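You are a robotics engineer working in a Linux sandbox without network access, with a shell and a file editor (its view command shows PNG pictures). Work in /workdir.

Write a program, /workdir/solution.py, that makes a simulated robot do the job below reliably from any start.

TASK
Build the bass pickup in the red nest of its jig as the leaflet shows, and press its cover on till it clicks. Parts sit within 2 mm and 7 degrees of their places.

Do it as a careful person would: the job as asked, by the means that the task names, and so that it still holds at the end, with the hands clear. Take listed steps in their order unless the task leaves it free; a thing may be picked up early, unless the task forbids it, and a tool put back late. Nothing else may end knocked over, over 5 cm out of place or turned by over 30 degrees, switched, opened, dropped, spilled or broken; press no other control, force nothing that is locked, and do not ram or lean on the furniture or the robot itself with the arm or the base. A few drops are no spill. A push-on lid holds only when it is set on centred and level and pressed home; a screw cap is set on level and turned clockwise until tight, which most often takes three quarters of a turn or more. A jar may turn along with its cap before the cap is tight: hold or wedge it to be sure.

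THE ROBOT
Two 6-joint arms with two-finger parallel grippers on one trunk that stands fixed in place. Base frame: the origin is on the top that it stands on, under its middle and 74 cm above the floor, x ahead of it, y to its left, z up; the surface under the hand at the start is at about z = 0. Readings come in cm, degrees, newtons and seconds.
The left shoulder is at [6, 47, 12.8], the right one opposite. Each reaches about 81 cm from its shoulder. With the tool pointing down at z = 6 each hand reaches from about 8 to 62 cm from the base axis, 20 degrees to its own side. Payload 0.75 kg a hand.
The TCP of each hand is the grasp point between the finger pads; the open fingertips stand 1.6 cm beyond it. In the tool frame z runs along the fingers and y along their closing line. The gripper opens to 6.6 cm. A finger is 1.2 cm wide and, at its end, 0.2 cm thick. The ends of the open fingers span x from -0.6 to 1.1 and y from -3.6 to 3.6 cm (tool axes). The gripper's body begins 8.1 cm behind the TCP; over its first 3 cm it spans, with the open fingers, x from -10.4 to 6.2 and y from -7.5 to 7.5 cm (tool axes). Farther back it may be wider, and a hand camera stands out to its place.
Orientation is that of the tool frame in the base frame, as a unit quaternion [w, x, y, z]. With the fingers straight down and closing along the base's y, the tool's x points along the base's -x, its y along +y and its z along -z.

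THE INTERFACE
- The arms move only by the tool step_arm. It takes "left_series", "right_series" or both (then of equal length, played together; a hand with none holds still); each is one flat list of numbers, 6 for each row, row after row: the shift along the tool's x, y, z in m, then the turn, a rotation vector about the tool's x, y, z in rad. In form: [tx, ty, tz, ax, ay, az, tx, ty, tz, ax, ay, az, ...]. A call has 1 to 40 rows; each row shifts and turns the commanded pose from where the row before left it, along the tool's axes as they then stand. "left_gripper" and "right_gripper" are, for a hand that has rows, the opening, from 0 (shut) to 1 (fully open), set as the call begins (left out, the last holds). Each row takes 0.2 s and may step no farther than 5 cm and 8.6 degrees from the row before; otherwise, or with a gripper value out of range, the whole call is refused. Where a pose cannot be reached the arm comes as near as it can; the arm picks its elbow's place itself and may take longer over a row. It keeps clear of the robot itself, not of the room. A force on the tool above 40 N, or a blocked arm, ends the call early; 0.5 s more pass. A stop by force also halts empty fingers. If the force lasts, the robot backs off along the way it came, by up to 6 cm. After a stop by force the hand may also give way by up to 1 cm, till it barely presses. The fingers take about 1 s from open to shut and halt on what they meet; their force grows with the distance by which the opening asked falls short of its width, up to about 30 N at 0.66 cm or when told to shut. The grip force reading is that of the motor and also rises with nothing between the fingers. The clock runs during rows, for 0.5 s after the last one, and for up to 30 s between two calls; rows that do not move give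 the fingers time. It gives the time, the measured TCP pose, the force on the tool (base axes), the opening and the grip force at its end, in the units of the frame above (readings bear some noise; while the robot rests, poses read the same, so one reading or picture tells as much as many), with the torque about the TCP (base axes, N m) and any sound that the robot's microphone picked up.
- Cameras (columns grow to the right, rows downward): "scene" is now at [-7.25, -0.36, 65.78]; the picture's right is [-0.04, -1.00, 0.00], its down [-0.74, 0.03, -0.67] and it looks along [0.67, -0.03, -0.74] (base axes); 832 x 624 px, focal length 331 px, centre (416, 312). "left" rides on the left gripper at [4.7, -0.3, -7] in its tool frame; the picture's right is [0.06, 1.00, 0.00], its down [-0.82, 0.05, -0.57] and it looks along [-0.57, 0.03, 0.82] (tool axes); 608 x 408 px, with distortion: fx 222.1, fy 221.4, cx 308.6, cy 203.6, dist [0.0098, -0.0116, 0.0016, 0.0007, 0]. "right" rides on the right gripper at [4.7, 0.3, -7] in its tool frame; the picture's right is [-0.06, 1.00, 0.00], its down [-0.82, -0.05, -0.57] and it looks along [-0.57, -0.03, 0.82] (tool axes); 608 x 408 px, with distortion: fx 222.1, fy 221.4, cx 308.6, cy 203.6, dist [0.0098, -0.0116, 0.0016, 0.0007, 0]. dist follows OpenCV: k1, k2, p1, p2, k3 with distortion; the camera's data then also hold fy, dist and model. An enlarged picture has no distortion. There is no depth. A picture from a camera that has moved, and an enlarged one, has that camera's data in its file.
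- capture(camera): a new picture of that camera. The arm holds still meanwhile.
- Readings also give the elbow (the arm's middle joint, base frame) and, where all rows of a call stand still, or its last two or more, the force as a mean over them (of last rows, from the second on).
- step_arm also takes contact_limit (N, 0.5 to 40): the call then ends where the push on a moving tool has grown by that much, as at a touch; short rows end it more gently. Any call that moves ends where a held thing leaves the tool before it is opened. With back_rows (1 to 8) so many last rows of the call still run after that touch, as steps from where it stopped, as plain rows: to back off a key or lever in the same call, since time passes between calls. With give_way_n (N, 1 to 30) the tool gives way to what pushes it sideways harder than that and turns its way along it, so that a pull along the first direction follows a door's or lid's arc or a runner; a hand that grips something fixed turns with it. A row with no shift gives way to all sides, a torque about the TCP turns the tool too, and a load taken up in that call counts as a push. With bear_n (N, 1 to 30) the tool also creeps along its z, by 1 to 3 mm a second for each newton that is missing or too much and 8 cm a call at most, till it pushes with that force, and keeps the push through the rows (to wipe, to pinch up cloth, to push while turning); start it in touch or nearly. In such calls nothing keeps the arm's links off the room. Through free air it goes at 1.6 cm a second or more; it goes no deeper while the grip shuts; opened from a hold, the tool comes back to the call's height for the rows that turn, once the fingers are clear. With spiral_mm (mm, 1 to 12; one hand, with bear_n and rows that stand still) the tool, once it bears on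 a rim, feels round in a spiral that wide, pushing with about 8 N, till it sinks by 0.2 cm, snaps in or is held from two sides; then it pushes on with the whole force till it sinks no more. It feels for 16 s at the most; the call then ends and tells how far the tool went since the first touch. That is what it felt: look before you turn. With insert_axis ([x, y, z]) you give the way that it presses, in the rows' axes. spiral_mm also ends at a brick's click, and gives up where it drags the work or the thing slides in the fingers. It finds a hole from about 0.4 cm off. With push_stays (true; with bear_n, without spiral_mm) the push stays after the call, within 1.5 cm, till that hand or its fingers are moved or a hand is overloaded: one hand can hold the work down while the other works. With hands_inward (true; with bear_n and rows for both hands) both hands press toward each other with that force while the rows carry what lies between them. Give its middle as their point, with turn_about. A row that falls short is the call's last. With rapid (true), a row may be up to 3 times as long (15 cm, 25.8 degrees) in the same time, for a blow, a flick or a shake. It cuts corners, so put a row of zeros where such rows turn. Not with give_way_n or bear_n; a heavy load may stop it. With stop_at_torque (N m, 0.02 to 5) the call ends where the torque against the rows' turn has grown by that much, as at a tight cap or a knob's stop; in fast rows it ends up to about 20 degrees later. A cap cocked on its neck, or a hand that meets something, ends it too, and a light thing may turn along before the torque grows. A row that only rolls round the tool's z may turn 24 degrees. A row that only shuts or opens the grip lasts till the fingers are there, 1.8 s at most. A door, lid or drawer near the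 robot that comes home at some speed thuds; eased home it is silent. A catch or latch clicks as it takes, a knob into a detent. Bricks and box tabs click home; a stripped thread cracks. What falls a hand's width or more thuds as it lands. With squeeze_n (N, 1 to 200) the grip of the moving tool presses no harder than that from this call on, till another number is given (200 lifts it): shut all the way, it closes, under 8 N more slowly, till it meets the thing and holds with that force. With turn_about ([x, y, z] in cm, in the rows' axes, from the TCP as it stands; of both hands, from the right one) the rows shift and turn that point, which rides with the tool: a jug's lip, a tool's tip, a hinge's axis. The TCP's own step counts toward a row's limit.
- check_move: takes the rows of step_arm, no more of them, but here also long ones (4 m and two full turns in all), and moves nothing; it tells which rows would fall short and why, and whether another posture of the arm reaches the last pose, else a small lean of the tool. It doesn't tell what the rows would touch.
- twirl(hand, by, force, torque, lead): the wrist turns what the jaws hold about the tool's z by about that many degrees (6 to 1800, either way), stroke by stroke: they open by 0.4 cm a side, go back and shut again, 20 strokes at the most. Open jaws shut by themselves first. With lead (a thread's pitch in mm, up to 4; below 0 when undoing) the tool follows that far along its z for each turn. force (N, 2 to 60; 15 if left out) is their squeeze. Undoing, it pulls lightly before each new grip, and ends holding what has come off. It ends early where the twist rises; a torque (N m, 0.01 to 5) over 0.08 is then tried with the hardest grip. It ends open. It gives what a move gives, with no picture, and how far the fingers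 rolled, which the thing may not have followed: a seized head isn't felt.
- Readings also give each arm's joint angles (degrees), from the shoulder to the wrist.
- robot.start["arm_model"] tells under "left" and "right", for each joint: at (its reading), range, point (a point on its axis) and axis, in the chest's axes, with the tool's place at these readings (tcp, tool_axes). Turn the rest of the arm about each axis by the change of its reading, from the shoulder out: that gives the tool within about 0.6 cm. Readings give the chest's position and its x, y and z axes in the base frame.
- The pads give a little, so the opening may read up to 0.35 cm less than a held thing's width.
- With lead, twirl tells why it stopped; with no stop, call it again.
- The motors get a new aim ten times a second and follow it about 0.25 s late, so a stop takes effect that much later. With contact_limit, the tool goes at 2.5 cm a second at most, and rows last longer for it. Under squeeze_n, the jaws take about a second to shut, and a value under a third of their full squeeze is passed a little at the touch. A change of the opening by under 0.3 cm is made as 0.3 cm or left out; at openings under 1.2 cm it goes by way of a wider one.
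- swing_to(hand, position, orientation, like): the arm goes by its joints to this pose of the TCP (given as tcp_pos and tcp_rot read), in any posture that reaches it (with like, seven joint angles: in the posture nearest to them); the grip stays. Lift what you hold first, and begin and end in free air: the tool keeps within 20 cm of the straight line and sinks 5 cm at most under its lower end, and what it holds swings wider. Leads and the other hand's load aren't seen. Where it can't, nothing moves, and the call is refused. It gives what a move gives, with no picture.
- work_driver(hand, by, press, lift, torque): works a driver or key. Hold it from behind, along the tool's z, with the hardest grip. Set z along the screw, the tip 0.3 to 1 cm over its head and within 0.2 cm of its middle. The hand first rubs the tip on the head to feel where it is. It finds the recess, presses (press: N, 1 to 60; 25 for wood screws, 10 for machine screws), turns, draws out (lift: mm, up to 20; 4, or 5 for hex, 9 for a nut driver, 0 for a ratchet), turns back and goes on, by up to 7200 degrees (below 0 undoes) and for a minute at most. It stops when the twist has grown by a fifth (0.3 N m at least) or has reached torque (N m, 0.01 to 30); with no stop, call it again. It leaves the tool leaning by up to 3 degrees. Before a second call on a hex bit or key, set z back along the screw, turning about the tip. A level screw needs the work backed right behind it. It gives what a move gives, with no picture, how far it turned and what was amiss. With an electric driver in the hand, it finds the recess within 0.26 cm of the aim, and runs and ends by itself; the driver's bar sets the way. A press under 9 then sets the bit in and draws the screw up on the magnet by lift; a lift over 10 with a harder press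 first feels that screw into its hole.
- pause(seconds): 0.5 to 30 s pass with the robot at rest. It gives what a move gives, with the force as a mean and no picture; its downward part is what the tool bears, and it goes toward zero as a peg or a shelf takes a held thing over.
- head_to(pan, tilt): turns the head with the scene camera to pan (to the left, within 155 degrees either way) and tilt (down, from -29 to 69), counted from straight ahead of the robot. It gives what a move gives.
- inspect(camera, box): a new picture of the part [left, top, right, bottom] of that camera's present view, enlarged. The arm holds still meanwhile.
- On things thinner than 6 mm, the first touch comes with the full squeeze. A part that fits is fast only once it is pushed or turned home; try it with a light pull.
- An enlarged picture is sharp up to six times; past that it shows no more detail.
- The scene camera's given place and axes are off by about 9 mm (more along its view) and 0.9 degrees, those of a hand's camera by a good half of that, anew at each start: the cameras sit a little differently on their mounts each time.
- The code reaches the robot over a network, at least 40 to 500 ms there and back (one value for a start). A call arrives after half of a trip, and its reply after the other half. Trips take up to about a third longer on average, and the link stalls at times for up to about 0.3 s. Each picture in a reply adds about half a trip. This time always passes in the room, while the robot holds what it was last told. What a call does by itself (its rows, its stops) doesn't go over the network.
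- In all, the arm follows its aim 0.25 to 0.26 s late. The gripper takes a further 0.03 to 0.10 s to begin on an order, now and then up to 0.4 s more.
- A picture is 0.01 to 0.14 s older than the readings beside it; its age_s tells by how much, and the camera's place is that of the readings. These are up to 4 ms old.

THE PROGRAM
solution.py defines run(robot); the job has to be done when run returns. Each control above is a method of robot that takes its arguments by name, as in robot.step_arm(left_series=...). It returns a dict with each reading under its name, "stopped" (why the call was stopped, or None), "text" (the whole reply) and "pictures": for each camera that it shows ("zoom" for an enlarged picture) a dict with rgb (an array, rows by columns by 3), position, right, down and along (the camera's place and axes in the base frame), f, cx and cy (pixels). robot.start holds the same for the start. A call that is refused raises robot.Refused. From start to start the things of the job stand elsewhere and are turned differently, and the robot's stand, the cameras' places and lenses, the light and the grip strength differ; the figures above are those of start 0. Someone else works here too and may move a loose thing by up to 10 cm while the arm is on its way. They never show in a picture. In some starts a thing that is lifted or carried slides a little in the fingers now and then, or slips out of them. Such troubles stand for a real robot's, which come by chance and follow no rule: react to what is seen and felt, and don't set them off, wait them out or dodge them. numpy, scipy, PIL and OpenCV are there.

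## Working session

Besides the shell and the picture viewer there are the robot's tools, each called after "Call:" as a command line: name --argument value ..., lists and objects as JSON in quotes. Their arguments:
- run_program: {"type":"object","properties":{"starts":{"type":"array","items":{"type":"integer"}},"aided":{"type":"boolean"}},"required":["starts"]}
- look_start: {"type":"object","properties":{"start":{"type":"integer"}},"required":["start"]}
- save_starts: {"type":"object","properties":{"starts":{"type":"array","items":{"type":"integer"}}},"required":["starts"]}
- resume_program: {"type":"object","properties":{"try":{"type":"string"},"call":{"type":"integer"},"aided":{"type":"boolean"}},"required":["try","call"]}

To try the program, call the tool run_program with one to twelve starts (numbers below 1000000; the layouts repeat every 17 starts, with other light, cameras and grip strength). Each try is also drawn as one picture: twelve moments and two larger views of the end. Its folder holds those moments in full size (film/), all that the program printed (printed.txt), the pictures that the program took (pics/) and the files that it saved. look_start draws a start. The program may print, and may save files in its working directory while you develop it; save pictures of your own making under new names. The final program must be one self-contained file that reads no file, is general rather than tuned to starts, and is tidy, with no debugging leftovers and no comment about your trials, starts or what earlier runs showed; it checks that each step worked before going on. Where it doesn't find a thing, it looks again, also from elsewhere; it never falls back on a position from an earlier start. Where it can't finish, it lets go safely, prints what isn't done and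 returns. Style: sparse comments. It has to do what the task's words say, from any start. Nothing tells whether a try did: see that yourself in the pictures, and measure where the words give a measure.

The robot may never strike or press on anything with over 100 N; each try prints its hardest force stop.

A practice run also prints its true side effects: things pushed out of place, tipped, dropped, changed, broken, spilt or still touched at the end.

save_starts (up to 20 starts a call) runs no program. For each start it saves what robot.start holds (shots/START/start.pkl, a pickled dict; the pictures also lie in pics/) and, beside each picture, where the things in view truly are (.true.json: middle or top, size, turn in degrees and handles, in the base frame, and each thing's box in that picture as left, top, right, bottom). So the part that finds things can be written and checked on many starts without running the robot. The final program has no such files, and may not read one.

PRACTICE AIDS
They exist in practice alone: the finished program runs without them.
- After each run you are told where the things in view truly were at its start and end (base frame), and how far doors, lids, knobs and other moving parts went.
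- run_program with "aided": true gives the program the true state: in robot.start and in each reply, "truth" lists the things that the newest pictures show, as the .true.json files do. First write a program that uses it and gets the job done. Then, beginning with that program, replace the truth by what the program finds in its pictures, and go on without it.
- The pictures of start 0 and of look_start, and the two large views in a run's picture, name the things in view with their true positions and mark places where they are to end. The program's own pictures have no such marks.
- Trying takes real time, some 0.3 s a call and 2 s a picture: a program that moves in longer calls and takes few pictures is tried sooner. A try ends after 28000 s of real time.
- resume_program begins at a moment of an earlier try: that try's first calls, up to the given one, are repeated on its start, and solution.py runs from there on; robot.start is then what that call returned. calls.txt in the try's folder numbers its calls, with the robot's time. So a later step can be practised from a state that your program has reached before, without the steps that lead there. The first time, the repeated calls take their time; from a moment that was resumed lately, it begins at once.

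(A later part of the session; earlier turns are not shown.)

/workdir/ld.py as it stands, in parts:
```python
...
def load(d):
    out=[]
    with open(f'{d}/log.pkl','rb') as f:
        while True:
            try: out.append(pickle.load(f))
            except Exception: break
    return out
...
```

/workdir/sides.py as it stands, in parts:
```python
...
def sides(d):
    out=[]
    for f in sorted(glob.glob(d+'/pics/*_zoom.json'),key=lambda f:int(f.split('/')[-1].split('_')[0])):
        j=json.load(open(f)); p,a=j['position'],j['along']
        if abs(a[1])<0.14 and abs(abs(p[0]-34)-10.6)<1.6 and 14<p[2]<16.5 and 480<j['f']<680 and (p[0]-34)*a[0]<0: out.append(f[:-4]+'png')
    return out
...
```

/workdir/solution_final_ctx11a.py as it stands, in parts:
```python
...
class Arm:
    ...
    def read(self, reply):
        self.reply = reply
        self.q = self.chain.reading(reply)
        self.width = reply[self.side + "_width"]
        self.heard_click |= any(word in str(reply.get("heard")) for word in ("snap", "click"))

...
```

View /workdir/v/sides.png

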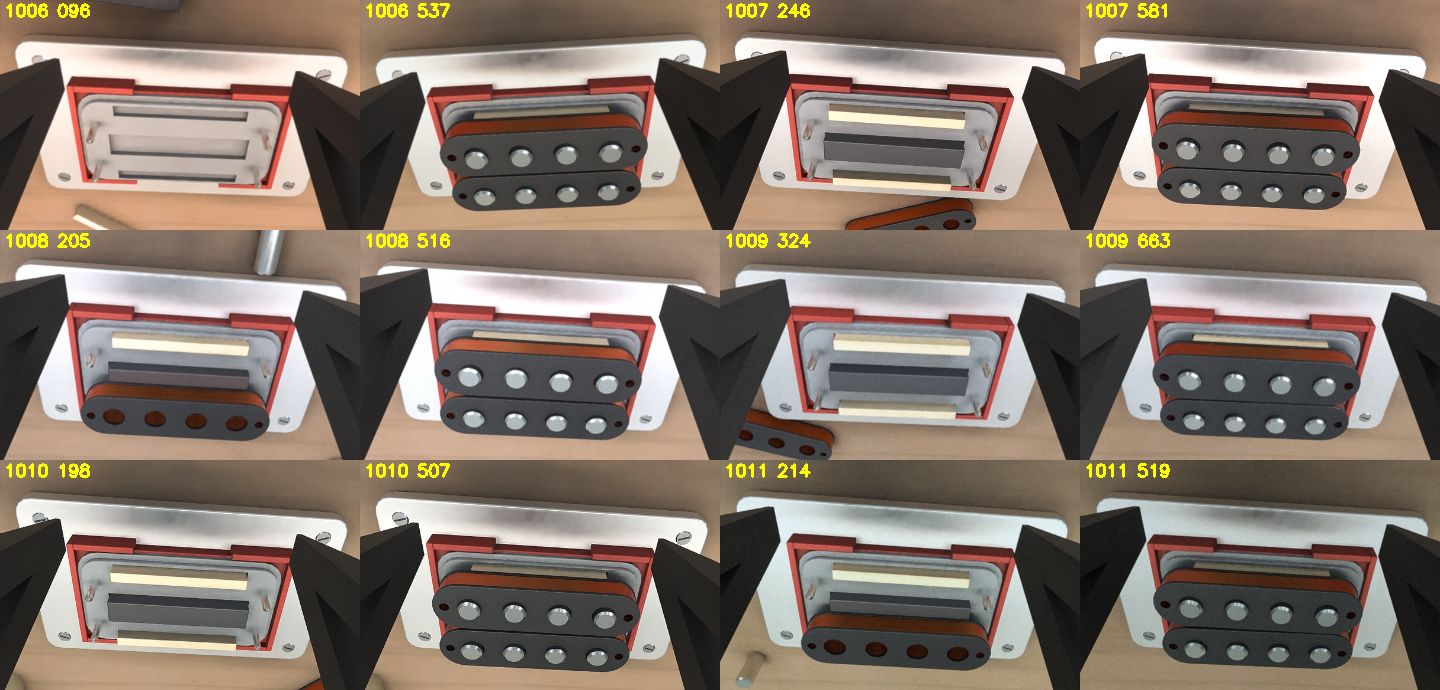

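```bash
cd /workdir && cat > setb.py <<'E'
# pictures just before each repeated overview of final-build runs
import sys,glob,json,numpy as np,cv2
rows=[]
def tile(f,label):
    im=cv2.imread(f); h,w=im.shape[:2]; k=min(330/w,230/h); im=cv2.resize(im,(int(w*k),int(h*k)))
    im=cv2.copyMakeBorder(im,0,230-len(im),0,330-im.shape[1],0); cv2.putText(im,label,(4,16),0,.55,(0,255,255),2); return im
for pat in sys.argv[1:]:
  for d in sorted(glob.glob('runs/'+pat+'*')):
    F=sorted(glob.glob(d+'/pics/*_zoom.json'),key=lambda f:int(f.split('/')[-1].split('_')[0])); J=[json.load(open(f)) for f in F]
    scene=[j['position'][2]>50 for j in J]
    starts=[i for i in range(1,len(F)) if scene[i] and not scene[i-1]][1:]
    for i in starts:
        nxt=next(k for k in range(i,len(F)) if not scene[k])
        idx=[i-3,i-2,i-1,nxt]
        print(d,[(F[k].split('/')[-1][:3],np.round(J[k]['position']).tolist()) for k in idx])
        rows.append(np.hstack([tile(F[k][:-4]+'png',d.split('start')[1]+' '+F[k].split('/')[-1][:3]+(' after' if k==nxt else '')) for k in idx]))
cv2.imwrite('v/setb.png',np.vstack(rows))
E
python3 setb.py 032 033_start1006 && cp v/setb.png v/setb1.png && python3 setb.py 033_start1009 && python3 - <<'E'
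import sys,cv2,numpy as np
sys.argv=['x','033_start1008']
exec(open('sides.py').read())
cv2.imwrite('v/s1008.png',np.hstack([cv2.resize(cv2.imread(f),(330,220)) for f in S[:4]]))
E
```

```text
runs/032_start1000 [('055', [33.0, -3.0, 16.0]), ('060', [42.0, 2.0, 17.0]), ('062', [43.0, 2.0, 13.0]), ('096', [42.0, 1.0, 16.0])]
runs/032_start1004 [('433', [24.0, -1.0, 15.0]), ('435', [45.0, -0.0, 14.0]), ('437', [45.0, -0.0, 12.0]), ('464', [48.0, -3.0, 14.0])]
runs/032_start1005 [('244', [36.0, 7.0, 11.0]), ('260', [23.0, 3.0, 14.0]), ('263', [29.0, 25.0, 14.0]), ('273', [35.0, 32.0, 14.0])]
runs/033_start1006 [('537', [24.0, 2.0, 14.0]), ('539', [47.0, -16.0, 14.0]), ('541', [47.0, -16.0, 12.0]), ('552', [45.0, -12.0, 14.0])]
runs/033_start1009 [('060', [12.0, 22.0, 14.0]), ('062', [12.0, 22.0, 11.0]), ('077', [24.0, 3.0, 17.0]), ('089', [21.0, 13.0, 14.0])]
runs/033_start1009 [('128', [18.0, 15.0, 14.0]), ('130', [17.0, 15.0, 10.0]), ('144', [24.0, 3.0, 17.0]), ('156', [21.0, 14.0, 14.0])]
runs/033_start1009 [('272', [36.0, 5.0, 11.0]), ('283', [23.0, 4.0, 14.0]), ('286', [24.0, 3.0, 17.0]), ('297', [36.0, 7.0, 16.0])]
runs/033_start1009 [('653', [32.0, 10.0, 14.0]), ('663', [24.0, 3.0, 15.0]), ('666', [16.0, -20.0, 15.0]), ('678', [15.0, -14.0, 14.0])]
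runs/033_start1008 14
```

View /workdir/v/setb1.png

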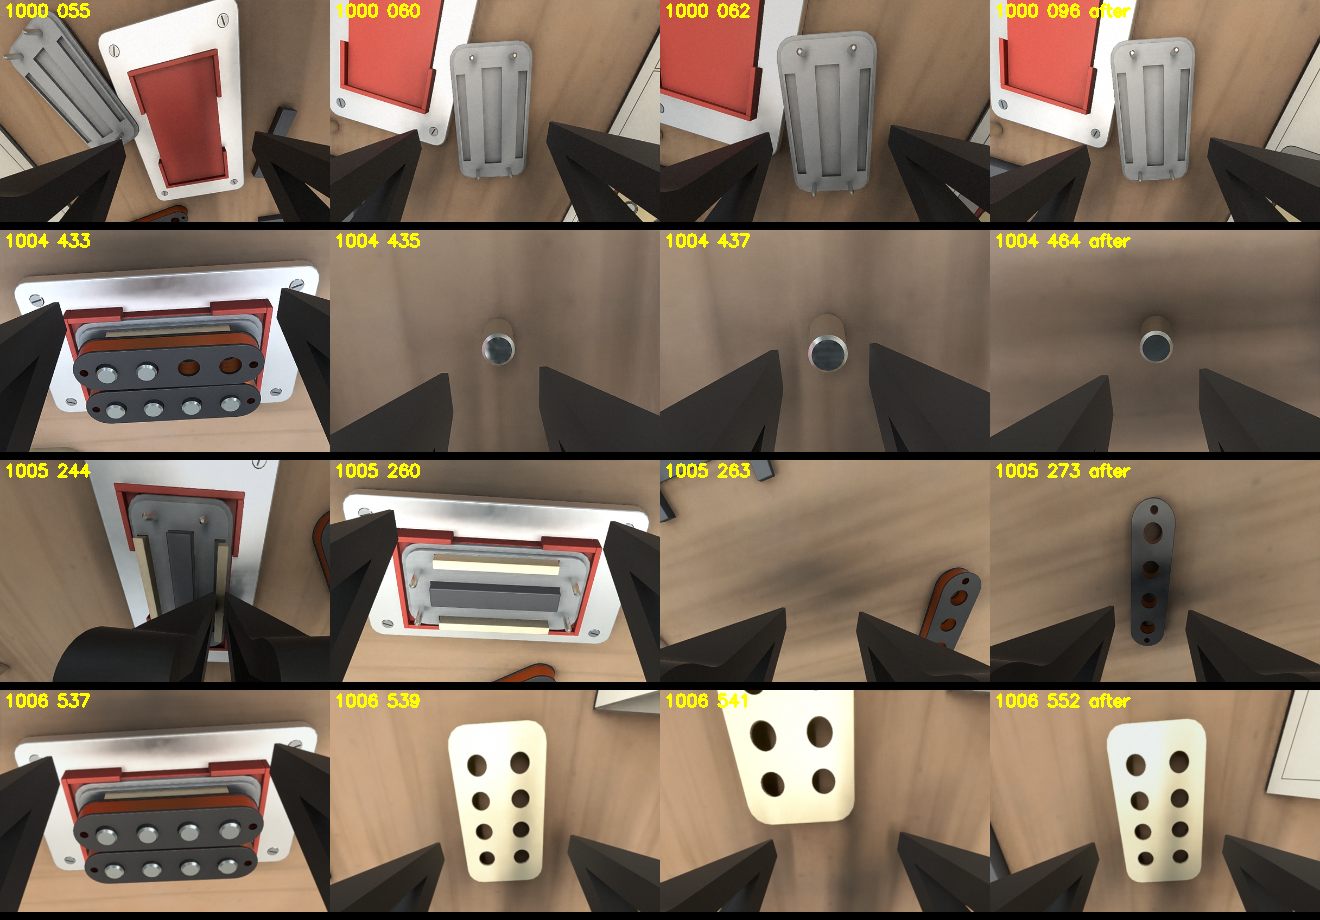

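View /workdir/v/setb.png

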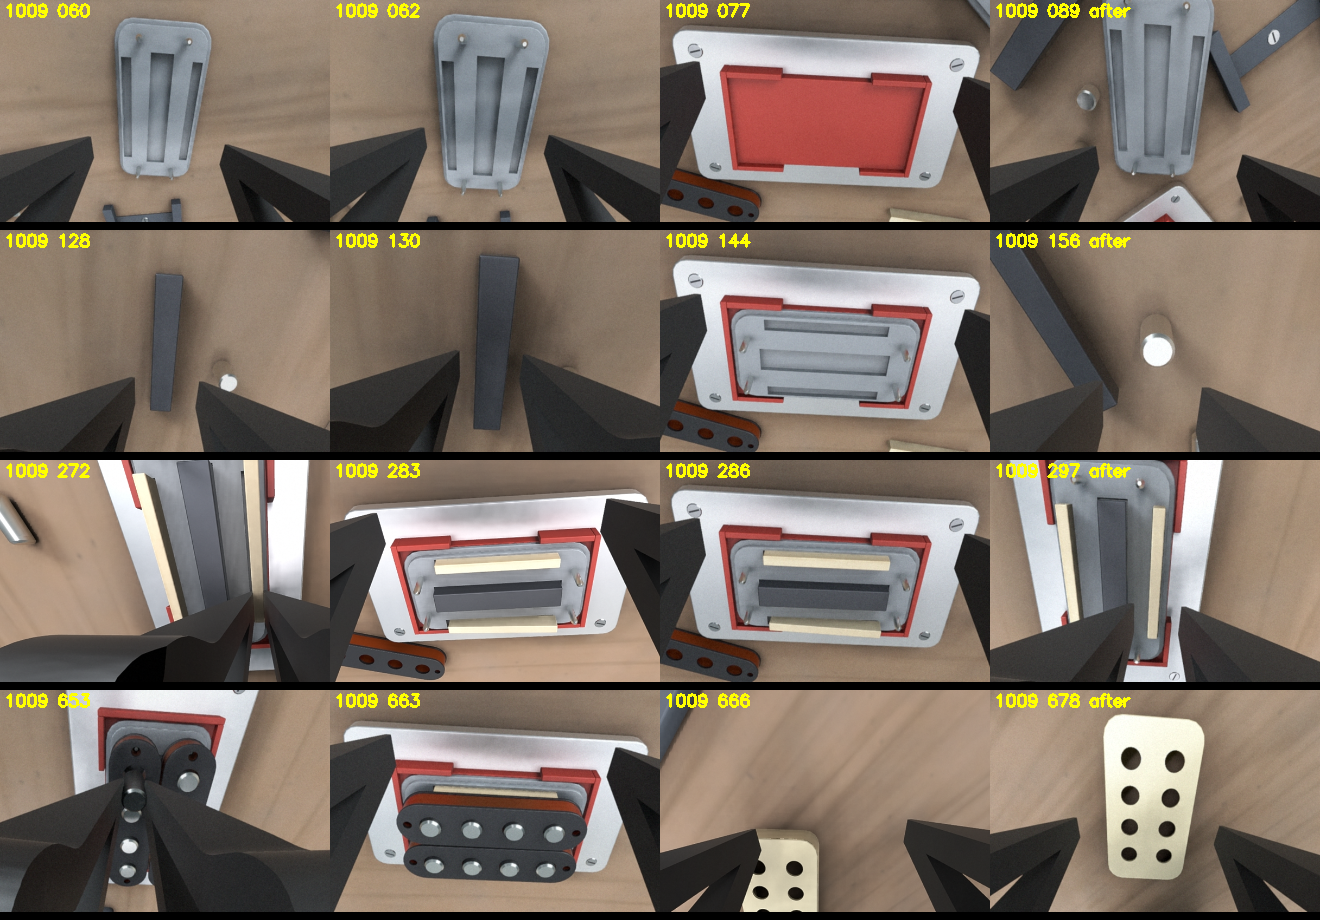

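View /workdir/v/s1008.png

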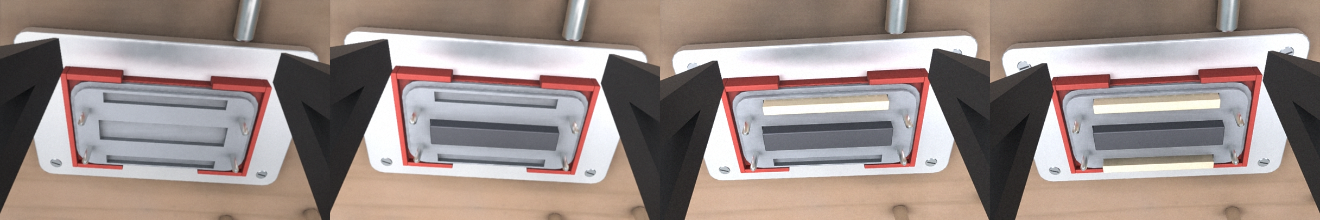

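```bash
cd /workdir && python3 - <<'E'
import glob,json,numpy as np,cv2
d='runs/033_start1009'
F=sorted(glob.glob(d+'/pics/*_zoom.json'),key=lambda f:int(f.split('/')[-1].split('_')[0])); J=[json.load(open(f)) for f in F]
groups=[]
for i,j in enumerate(J):
    if j['position'][2]>50:
        if not groups or groups[-1][-1]!=i-1: groups.append([])
        groups[-1].append(i)
out=[]
x,y=np.meshgrid(np.arange(48,8,-.075),np.arange(32,-14,-.075),indexing='ij'); P=np.dstack([x,y,0*x+.5])
for g in groups[:4]:
    im=np.zeros((*x.shape,3),np.uint8)
    for i in g:
        j=J[i]; a=cv2.imread(F[i][:-4]+'png'); Q=P-j['position']; z=Q@j['along']
        u=(Q@j['right']/z*j['f']+j['cx']).astype(np.float32); v=(Q@j['down']/z*j['f']+j['cy']).astype(np.float32)
        ok=(u>1)&(v>1)&(u<a.shape[1]-2)&(v<a.shape[0]-2); im[ok]=cv2.remap(a,u,v,cv2.INTER_LINEAR)[ok]
    cv2.putText(im,F[g[0]].split('/')[-1][:3],(4,20),0,.7,(0,255,255),2); out.append(im)
cv2.imwrite('v/ov.png',np.vstack([np.hstack(out[:2]),np.hstack(out[2:])]))
E
```

```text
(no output)
```

View /workdir/v/ov.png

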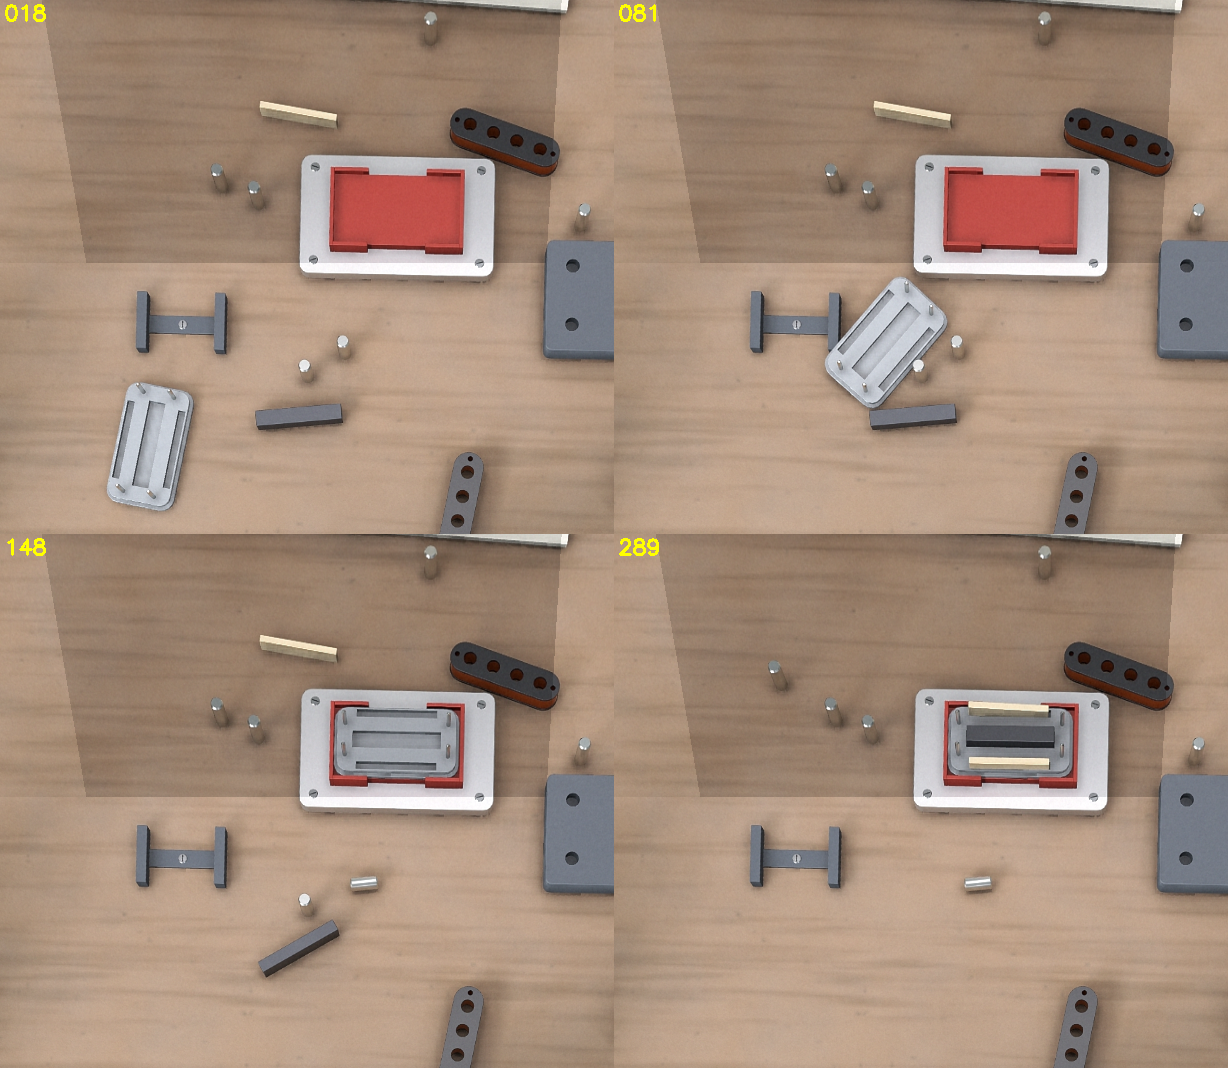

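Call:
run_program --starts '[1012,1013,1014,1015,1016]' --aided false

```text
start 1012: the program ran to its end; ended at 1189 s after 491 calls; force stops 0; side effects: none; picture: runs/034_start1012/film.png
truly, at the start (base frame, cm): pickup base plate middle [24.6, 19.9, 1.4], turned 0.0 degrees; bar magnet middle [46.0, 12.2, 0.5], turned 66.0 degrees; maple spacer middle [22.0, -4.0, 0.5], turned 85.0 degrees; wound coil middle [12.5, -5.2, 0.6], turned 131.0 degrees; maple spacer middle [39.4, -31.3, 0.5], turned 78.0 degrees; wound coil middle [40.3, 21.2, 0.6], turned 159.0 degrees; pole piece middle [29.0, -31.6, 1.1], turned 8.0 degrees; pole piece middle [33.2, -13.6, 1.1], turned -66.0 degrees; pole piece middle [46.1, -8.4, 1.1], turned -35.0 degrees; pole piece middle [35.3, 8.5, 1.1], turned -42.0 degrees; pole piece middle [42.8, -6.7, 1.1], turned -36.0 degrees; pole piece middle [21.5, 3.6, 1.1], turned -12.0 degrees; pole piece middle [21.1, -22.1, 1.1], turned 125.0 degrees; pole piece middle [14.4, -13.3, 1.1], turned 84.0 degrees; pickup cover middle [42.1, -21.4, 1.2], turned -109.0 degrees; leaflet middle [61.9, 7.0, 13.3], turned -92.0 degrees
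truly, at the end (base frame, cm): pickup base plate middle [33.9, -1.9, 2.4], turned 90.0 degrees; bar magnet middle [33.9, -1.9, 2.2], turned 90.0 degrees; wound coil middle [35.2, -1.9, 3.2], turned 90.0 degrees; maple spacer middle [36.0, -2.0, 2.2], turned -90.0 degrees; wound coil middle [32.8, -1.9, 3.2], turned -90.0 degrees; pole piece middle [35.1, -2.9, 3.1], turned -17.0 degrees; pole piece middle [32.8, -1.0, 3.1], turned -134.0 degrees; pole piece middle [32.7, 0.9, 3.1], turned 83.0 degrees; pole piece middle [35.1, -1.0, 3.1], turned -136.0 degrees; pole piece middle [35.1, -4.8, 3.0], turned -42.0 degrees; pole piece middle [35.2, 0.9, 3.1], turned 117.0 degrees; pole piece middle [32.8, -2.9, 3.0], turned 84.0 degrees; pole piece middle [32.8, -4.8, 3.0], turned -101.0 degrees; pickup cover middle [33.9, -1.9, 2.9], turned -91.0 degrees; flat brace middle [27.9, -46.0, 1.1], turned 0.0 degrees; transverse bar middle [30.4, -50.7, 0.8], turned 0.0 degrees
The pickup is built, and its cover has clicked home.

start 1013: the program ran to its end; ended at 1282 s after 510 calls; force stops 0; side effects: none; picture: runs/034_start1013/film.png
truly, at the start (base frame, cm): pickup base plate middle [12.7, 15.4, 1.0], turned -85.0 degrees; bar magnet middle [23.7, -1.0, 0.5], turned 92.0 degrees; maple spacer middle [39.7, -13.6, 0.5], turned -107.0 degrees; wound coil middle [21.2, -11.6, 0.6], turned -83.0 degrees; maple spacer middle [8.4, -11.2, 0.5], turned 147.0 degrees; wound coil middle [41.3, 8.1, 0.6], turned -95.0 degrees; pole piece middle [46.9, 9.1, 1.1], turned -102.0 degrees; pole piece middle [41.5, -12.4, 0.5], turned 73.0 degrees; pole piece middle [12.3, 4.9, 1.1], turned 12.0 degrees; pole piece middle [28.7, -31.7, 1.1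], turned -180.0 degrees; pole piece middle [41.6, -0.2, 1.1], turned 4.0 degrees; pole piece middle [46.3, -5.7, 1.1], turned 25.0 degrees; pole piece middle [36.0, 8.2, 1.1], turned -44.0 degrees; pole piece middle [18.2, 6.3, 1.1], turned 160.0 degrees; pickup cover middle [36.7, -28.0, 1.2], turned -56.0 degrees; leaflet middle [60.8, -8.8, 13.3], turned -88.0 degrees
truly, at the end (base frame, cm): pickup base plate middle [33.9, -2.0, 2.3], turned 90.0 degrees; bar magnet middle [33.9, -1.9, 2.1], turned 90.0 degrees; maple spacer middle [35.9, -2.0, 2.1], turned 90.0 degrees; wound coil middle [35.1, -2.0, 3.1], turned 90.0 degrees; wound coil middle [32.7, -2.0, 3.1], turned -90.0 degrees; pole piece middle [35.2, -1.0, 3.0], turned 168.0 degrees; pole piece middle [32.7, 0.9, 3.0], turned -16.0 degrees; pole piece middle [32.7, -4.8, 3.0], turned 115.0 degrees; pole piece middle [35.2, -2.9, 3.0], turned 163.0 degrees; pole piece middle [32.7, -1.0, 3.0], turned -13.0 degrees; pole piece middle [35.1, 0.9, 3.0], turned -162.0 degrees; pole piece middle [35.1, -4.8, 3.0], turned -91.0 degrees; pickup cover middle [33.9, -2.0, 2.8], turned -90.0 degrees; flat brace middle [27.9, -46.0, 1.1], turned 0.0 degrees; transverse bar middle [30.4, -50.7, 0.8], turned 0.0 degrees; long finger brace middle [24.4, -41.5, 0.6], turned 0.0 degrees
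The pickup is built, and its cover has clicked home.

start 1014: the program ran to its end; ended at 1039 s after 522 calls; force stops 0; side effects: none; picture: runs/034_start1014/film.png
truly, at the start (base frame, cm): pickup base plate middle [20.8, 12.7, 1.0], turned -36.0 degrees; bar magnet middle [23.6, 1.1, 0.5], turned 146.0 degrees; maple spacer middle [25.6, -6.5, 0.5], turned 8.0 degrees; wound coil middle [34.3, 16.5, 0.6], turned -105.0 degrees; maple spacer middle [32.9, -14.6, 0.5], turned -76.0 degrees; wound coil middle [39.8, 11.0, 0.6], turned -92.0 degrees; pole piece middle [41.8, -19.7, 1.1], turned -174.0 degrees; pole piece middle [44.0, 6.1, 1.1], turned 83.0 degrees; pole piece middle [33.1, -29.7, 1.1], turned -71.0 degrees; pole piece middle [21.4, -15.4, 1.1], turned 39.0 degrees; pole piece middle [34.2, -2.6, 1.9], turned 61.0 degrees; pole piece middle [30.0, 6.2, 1.9], turned 66.0 degrees; pole piece middle [44.9, 13.2, 1.1], turned -81.0 degrees; pole piece middle [45.1, -14.1, 1.1], turned 5.0 degrees; pickup cover middle [42.2, -4.9, 1.2], turned -106.0 degrees; end block middle [41.9, -36.0, 3.3], turned -10.0 degrees
truly, at the end (base frame, cm): pickup base plate middle [33.9, 3.0, 2.4], turned -90.0 degrees; bar magnet middle [34.0, 3.0, 2.1], turned 90.0 degrees; maple spacer middle [31.9, 3.0, 2.1], turned 90.0 degrees; wound coil middle [35.1, 3.0, 3.2], turned -90.0 degrees; maple spacer middle [36.0, 3.0, 2.2], turned -90.0 degrees; wound coil middle [32.7, 3.0, 3.2], turned -90.0 degrees; pole piece middle [32.7, 0.2, 3.0], turned 163.0 degrees; pole piece middle [35.1, 4.0, 3.1], turned -168.0 degrees; pole piece middle [32.7, 4.0, 3.0], turned -142.0 degrees; pole piece middle [32.7, 5.9, 3.0], turned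 171.0 degrees; pole piece middle [35.1, 5.9, 3.1], turned -64.0 degrees; pole piece middle [35.1, 2.1, 3.1], turned -1.0 degrees; pole piece middle [35.1, 0.2, 3.1], turned 135.0 degrees; pole piece middle [32.7, 2.1, 3.0], turned 113.0 degrees; pickup cover middle [33.9, 3.0, 2.9], turned -90.0 degrees; transverse bar middle [30.4, -45.7, 0.8], turned 0.0 degrees
The pickup is built, and its cover has clicked home.

start 1015: the program ran to its end; ended at 1104 s after 553 calls; force stops 0; side effects: none; picture: runs/034_start1015/film.png
truly, at the start (base frame, cm): pickup base plate middle [21.1, 3.6, 1.0], turned -65.0 degrees; bar magnet middle [11.8, 3.8, 0.5], turned 56.0 degrees; maple spacer middle [47.9, 5.1, 0.5], turned 109.0 degrees; wound coil middle [39.7, 26.7, 0.6], turned 4.0 degrees; maple spacer middle [16.7, -10.2, 0.5], turned -113.0 degrees; wound coil middle [45.2, 16.5, 0.6], turned -105.0 degrees; pole piece middle [29.4, 27.5, 1.1], turned 71.0 degrees; pole piece middle [35.5, -9.8, 1.1], turned 39.0 degrees; pole piece middle [26.9, -25.9, 1.1], turned 60.0 degrees; pole piece middle [46.3, -14.9, 1.1], turned -165.0 degrees; pole piece middle [51.8, -24.3, 1.1], turned 112.0 degrees; pole piece middle [48.8, -1.6, 1.1], turned -118.0 degrees; pole piece middle [41.8, 6.4, 1.1], turned -157.0 degrees; pole piece middle [16.7, -23.3, 1.1], turned -83.0 degrees; pickup cover middle [37.7, -17.7, 1.2], turned -70.0 degrees; leaflet middle [62.1, 5.8, 13.3], turned -89.0 degrees
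truly, at the end (base frame, cm): pickup base plate middle [33.9, 3.0, 2.3], turned -90.0 degrees; maple spacer middle [35.9, 3.0, 2.1], turned 90.0 degrees; wound coil middle [35.1, 3.0, 3.1], turned -90.0 degrees; wound coil middle [32.7, 3.0, 3.1], turned 90.0 degrees; pole piece middle [35.1, 0.2, 3.0], turned 121.0 degrees; pole piece middle [35.1, 4.0, 3.0], turned 148.0 degrees; pole piece middle [35.1, 5.9, 3.0], turned -117.0 degrees; pole piece middle [32.7, 0.2, 3.0], turned 98.0 degrees; pole piece middle [32.7, 5.9, 3.0], turned -49.0 degrees; pole piece middle [35.1, 2.1, 3.0], turned 115.0 degrees; pole piece middle [32.7, 4.0, 3.0], turned -170.0 degrees; pickup cover middle [33.9, 3.0, 2.8], turned 90.0 degrees; transverse bar middle [30.4, -45.7, 0.8], turned 0.0 degrees; flat brace middle [27.9, -41.0, 1.1], turned 0.0 degrees; lower cross brace middle [34.9, -50.0, 0.8], turned 0.0 degrees; long finger brace middle [24.4, -36.5, 0.6], turned 0.0 degrees
The pickup is built, and its cover has clicked home.

start 1016: the program ran to its end; ended at 1101 s after 500 calls; force stops 0; side effects: none; picture: runs/034_start1016/film.png
truly, at the start (base frame, cm): pickup base plate middle [6.9, 10.0, 1.0], turned -23.0 degrees; bar magnet middle [39.2, -11.9, 0.5], turned -101.0 degrees; maple spacer middle [16.3, -10.8, 0.5], turned -26.0 degrees; wound coil middle [35.0, 25.1, 0.6], turned 81.0 degrees; maple spacer middle [44.7, -5.4, 0.5], turned -178.0 degrees; wound coil middle [40.1, 5.4, 0.6], turned 91.0 degrees; pole piece middle [41.0, 17.8, 1.1], turned -164.0 degrees; pole piece middle [44.3, -13.5, 1.1], turned -87.0 degrees; pole piece middle [23.3, -1.5, 1.1], turned -110.0 degrees; pole piece middle [25.5, -6.1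, 1.1], turned 165.0 degrees; pole piece middle [33.4, 14.4, 1.1], turned 128.0 degrees; pole piece middle [44.0, -0.6, 1.1], turned 169.0 degrees; pole piece middle [33.0, -15.3, 1.1], turned 18.0 degrees; pole piece middle [35.6, -9.7, 1.1], turned -125.0 degrees; pickup cover middle [6.5, -19.2, 1.2], turned 159.0 degrees; leaflet middle [59.4, -2.1, 13.3], turned -92.0 degrees
truly, at the end (base frame, cm): pickup base plate middle [33.9, 3.0, 2.3], turned -90.0 degrees; bar magnet middle [33.9, 3.0, 2.1], turned -90.0 degrees; wound coil middle [35.1, 3.1, 3.1], turned 90.0 degrees; maple spacer middle [35.9, 3.0, 2.1], turned -90.0 degrees; wound coil middle [32.7, 3.1, 3.1], turned 90.0 degrees; pole piece middle [35.1, 0.2, 3.0], turned -1.0 degrees; pole piece middle [32.8, 0.2, 3.0], turned 68.0 degrees; pole piece middle [35.1, 4.0, 3.0], turned -157.0 degrees; pole piece middle [35.1, 6.0, 3.0], turned 36.0 degrees; pole piece middle [35.1, 2.1, 3.0], turned -137.0 degrees; pole piece middle [32.8, 5.9, 3.0], turned 144.0 degrees; pole piece middle [32.8, 4.0, 3.0], turned -28.0 degrees; pole piece middle [32.8, 2.1, 3.0], turned -169.0 degrees; pickup cover middle [33.9, 3.0, 2.8], turned 90.0 degrees; transverse bar middle [30.4, -45.7, 0.8], turned 0.0 degrees; flat brace middle [27.9, -41.0, 1.1], turned 0.0 degrees
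The pickup is built, and its cover has clicked home.
```

```bash
cd /workdir && for d in runs/03[234]_*; do cmp -s solution.py $d/solution.py || echo DIFFERS $d; done; for d in runs/034_*; do echo $d overviews $(grep -c head_to $d/calls.txt); done; python3 sides.py 034; python3 setb.py 034; grep -nE "open\(|pickle|truth|np\.load|imread|imwrite|DEV|trace\(|note\(" solution.py; grep -nE "^(import|from) " solution.py; grep -n "#" solution.py | cut -c1-150
```

```text
runs/034_start1012 overviews 1
runs/034_start1013 overviews 1
runs/034_start1014 overviews 1
runs/034_start1015 overviews 2
runs/034_start1016 overviews 2
runs/034_start1012 14
runs/034_start1013 14
runs/034_start1014 14
runs/034_start1015 14
runs/034_start1016 14
runs/034_start1015 [('099', [9.0, 0.0, 15.0]), ('101', [9.0, 0.0, 11.0]), ('114', [23.0, 3.0, 18.0]), ('125', [7.0, 2.0, 15.0])]
runs/034_start1016 [('099', [24.0, 3.0, 15.0]), ('103', [38.0, -15.0, 14.0]), ('105', [38.0, -15.0, 10.0]), ('124', [40.0, -9.0, 14.0])]
2:import contextlib
3:import copy
4:import functools
5:import itertools
7:import cv2
8:import numpy as np
9:from scipy.spatial.transform import Rotation
17:# ---------------------------------------------------------------- rigid poses
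117:# ---------------------------------------------------------------- models of the things
372:# ---------------------------------------------------------------- fitting models to pictures
449:    # A wall that shows as a mere sliver gives one edge: its outer side.
529:        # Neighbouring samples share their errors, so many tell little more than few.
648:# ---------------------------------------------------------------- the arms
705:# The hand's frame has its origin between the fingertips, x toward the camera and z up the fingers.
740:        # Errors of the readings: six of the joints, six of the camera on the hand, three of the shoulder's place.
743:        # Per joint: lasting and passing shift of the dead band's middle, and its half width.
951:# ---------------------------------------------------------------- calibration from what the cameras see
1034:# ---------------------------------------------------------------- the survey of the table
1350:# ---------------------------------------------------------------- planning grasps and paths
1356:# Grips per shape: frame, width, heights of the fingertips with their cost and most lean, shifts with their cost.
1534:# ---------------------------------------------------------------- keeping track of the table
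1936:# ---------------------------------------------------------------- the job
2029:        # Closing centres and squares the part; along the fingers it stays as it lay.
2053:        # One picture tells little of how far away the part is.
```

View /workdir/v/sides.png

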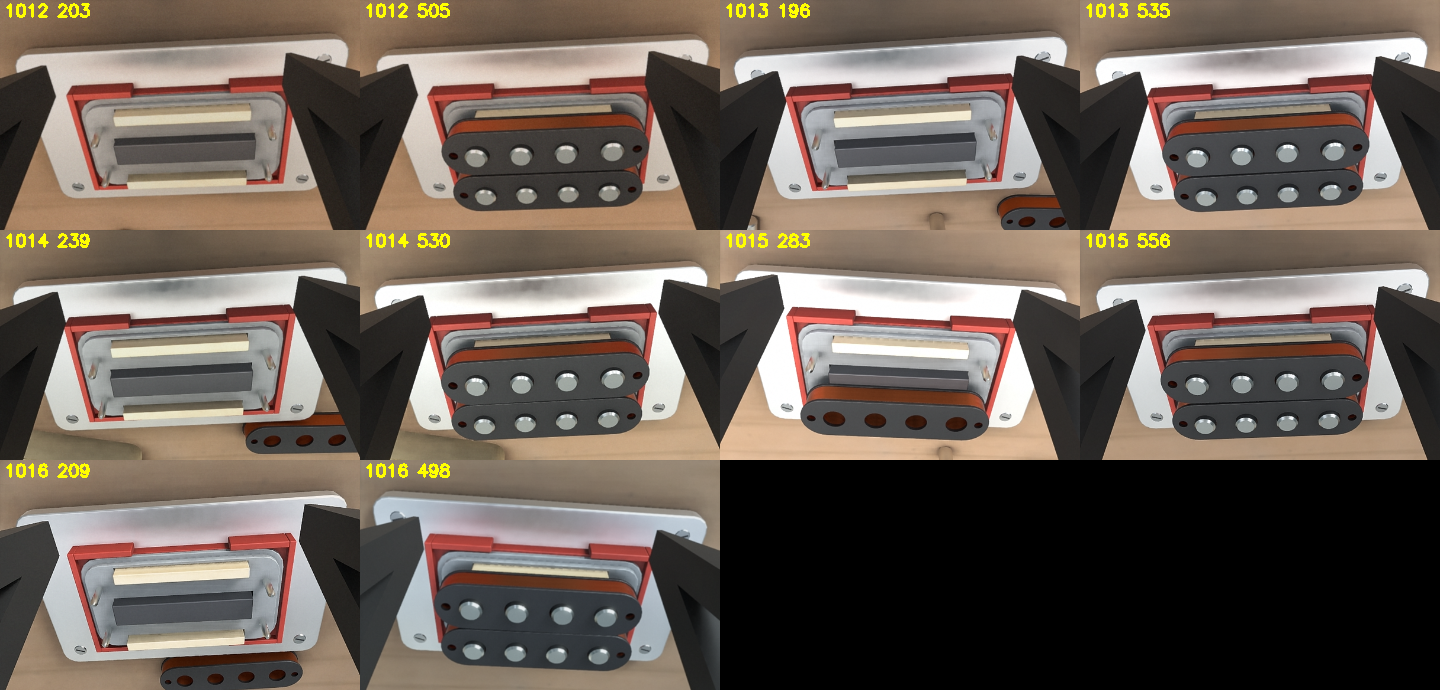

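View /workdir/v/setb.png

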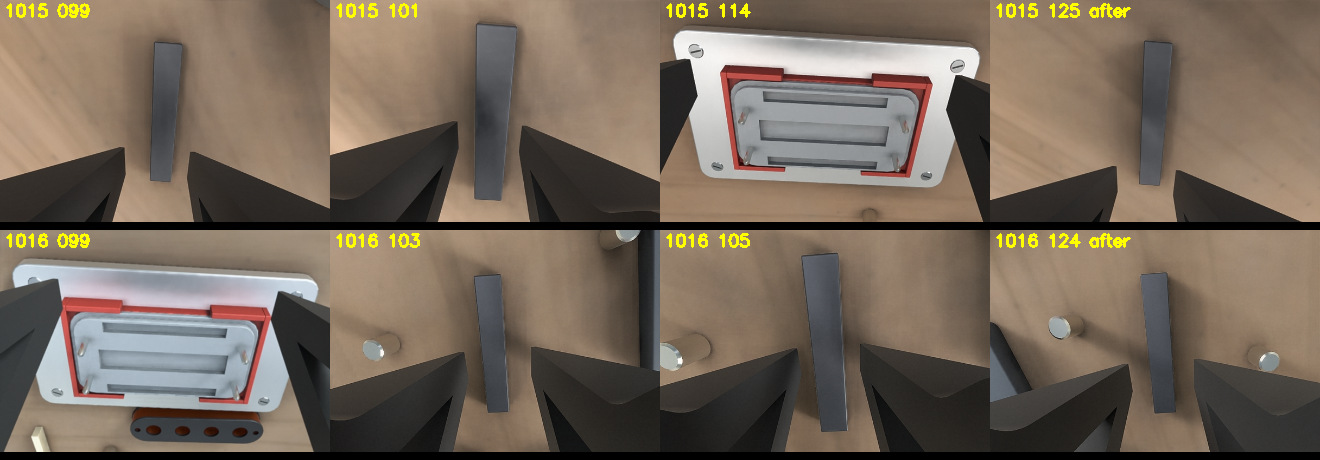

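```bash
cd /workdir && head -16 solution.py && python3 - <<'E'
import json,glob
for d,lo,hi in (('runs/034_start1015',96,126),('runs/034_start1016',98,126),('runs/032_start1000',58,97),('runs/032_start1004',433,465)):
    print(d,[f.split('/')[-1][:-4] for f in sorted(glob.glob(d+'/pics/*.png')) if lo<=int(f.split('/')[-1].split('_')[0])<=hi])
E
sed -n 85,112p runs/034_start1016/calls.txt | tr '\n' ';'
```

```text
"""Builds the bass pickup in the red nest of its jig. Lengths are in cm, angles in radians."""
import contextlib
import copy
import functools
import itertools

import cv2
import numpy as np
from scipy.spatial.transform import Rotation

DEG = np.pi / 180
UP = np.array([0.0, 0.0, 1.0])
HERE = np.eye(4)
SIDES = (-1, 1)


runs/034_start1015 ['097_zoom', '099_zoom', '101_zoom', '114_zoom', '117_zoom', '118_zoom', '119_zoom', '120_zoom', '121_zoom', '122_zoom', '125_zoom']
runs/034_start1016 ['099_zoom', '103_zoom', '105_zoom', '116_zoom', '117_zoom', '118_zoom', '119_zoom', '120_zoom', '121_zoom', '124_zoom', '126_zoom']
runs/032_start1000 ['060_zoom', '062_zoom', '088_zoom', '089_zoom', '090_zoom', '091_zoom', '092_zoom', '093_zoom', '096_zoom']
runs/032_start1004 ['433_zoom', '435_zoom', '437_zoom', '457_zoom', '458_zoom', '459_zoom', '460_zoom', '461_zoom', '462_zoom', '464_zoom']
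85 193.1 s step_arm;86 195.7 s step_arm;87 196.7 s swing_to;88 198.5 s step_arm;89 204.9 s step_arm;90 206.3 s head_to;91 206.6 s inspect;92 207.1 s inspect;93 207.5 s inspect;94 208.0 s inspect;95 208.4 s inspect;96 209.0 s inspect;97 223.9 s step_arm;98 224.2 s inspect;99 226.7 s step_arm;100 227.0 s inspect;101 229.1 s step_arm;102 230.9 s step_arm;103 232.7 s step_arm;104 234.5 s step_arm;105 236.3 s step_arm;106 237.9 s step_arm;107 239.9 s step_arm;108 241.8 s step_arm;109 244.4 s step_arm;110 246.2 s step_arm;111 250.9 s step_arm;112 251.2 s inspect;
```

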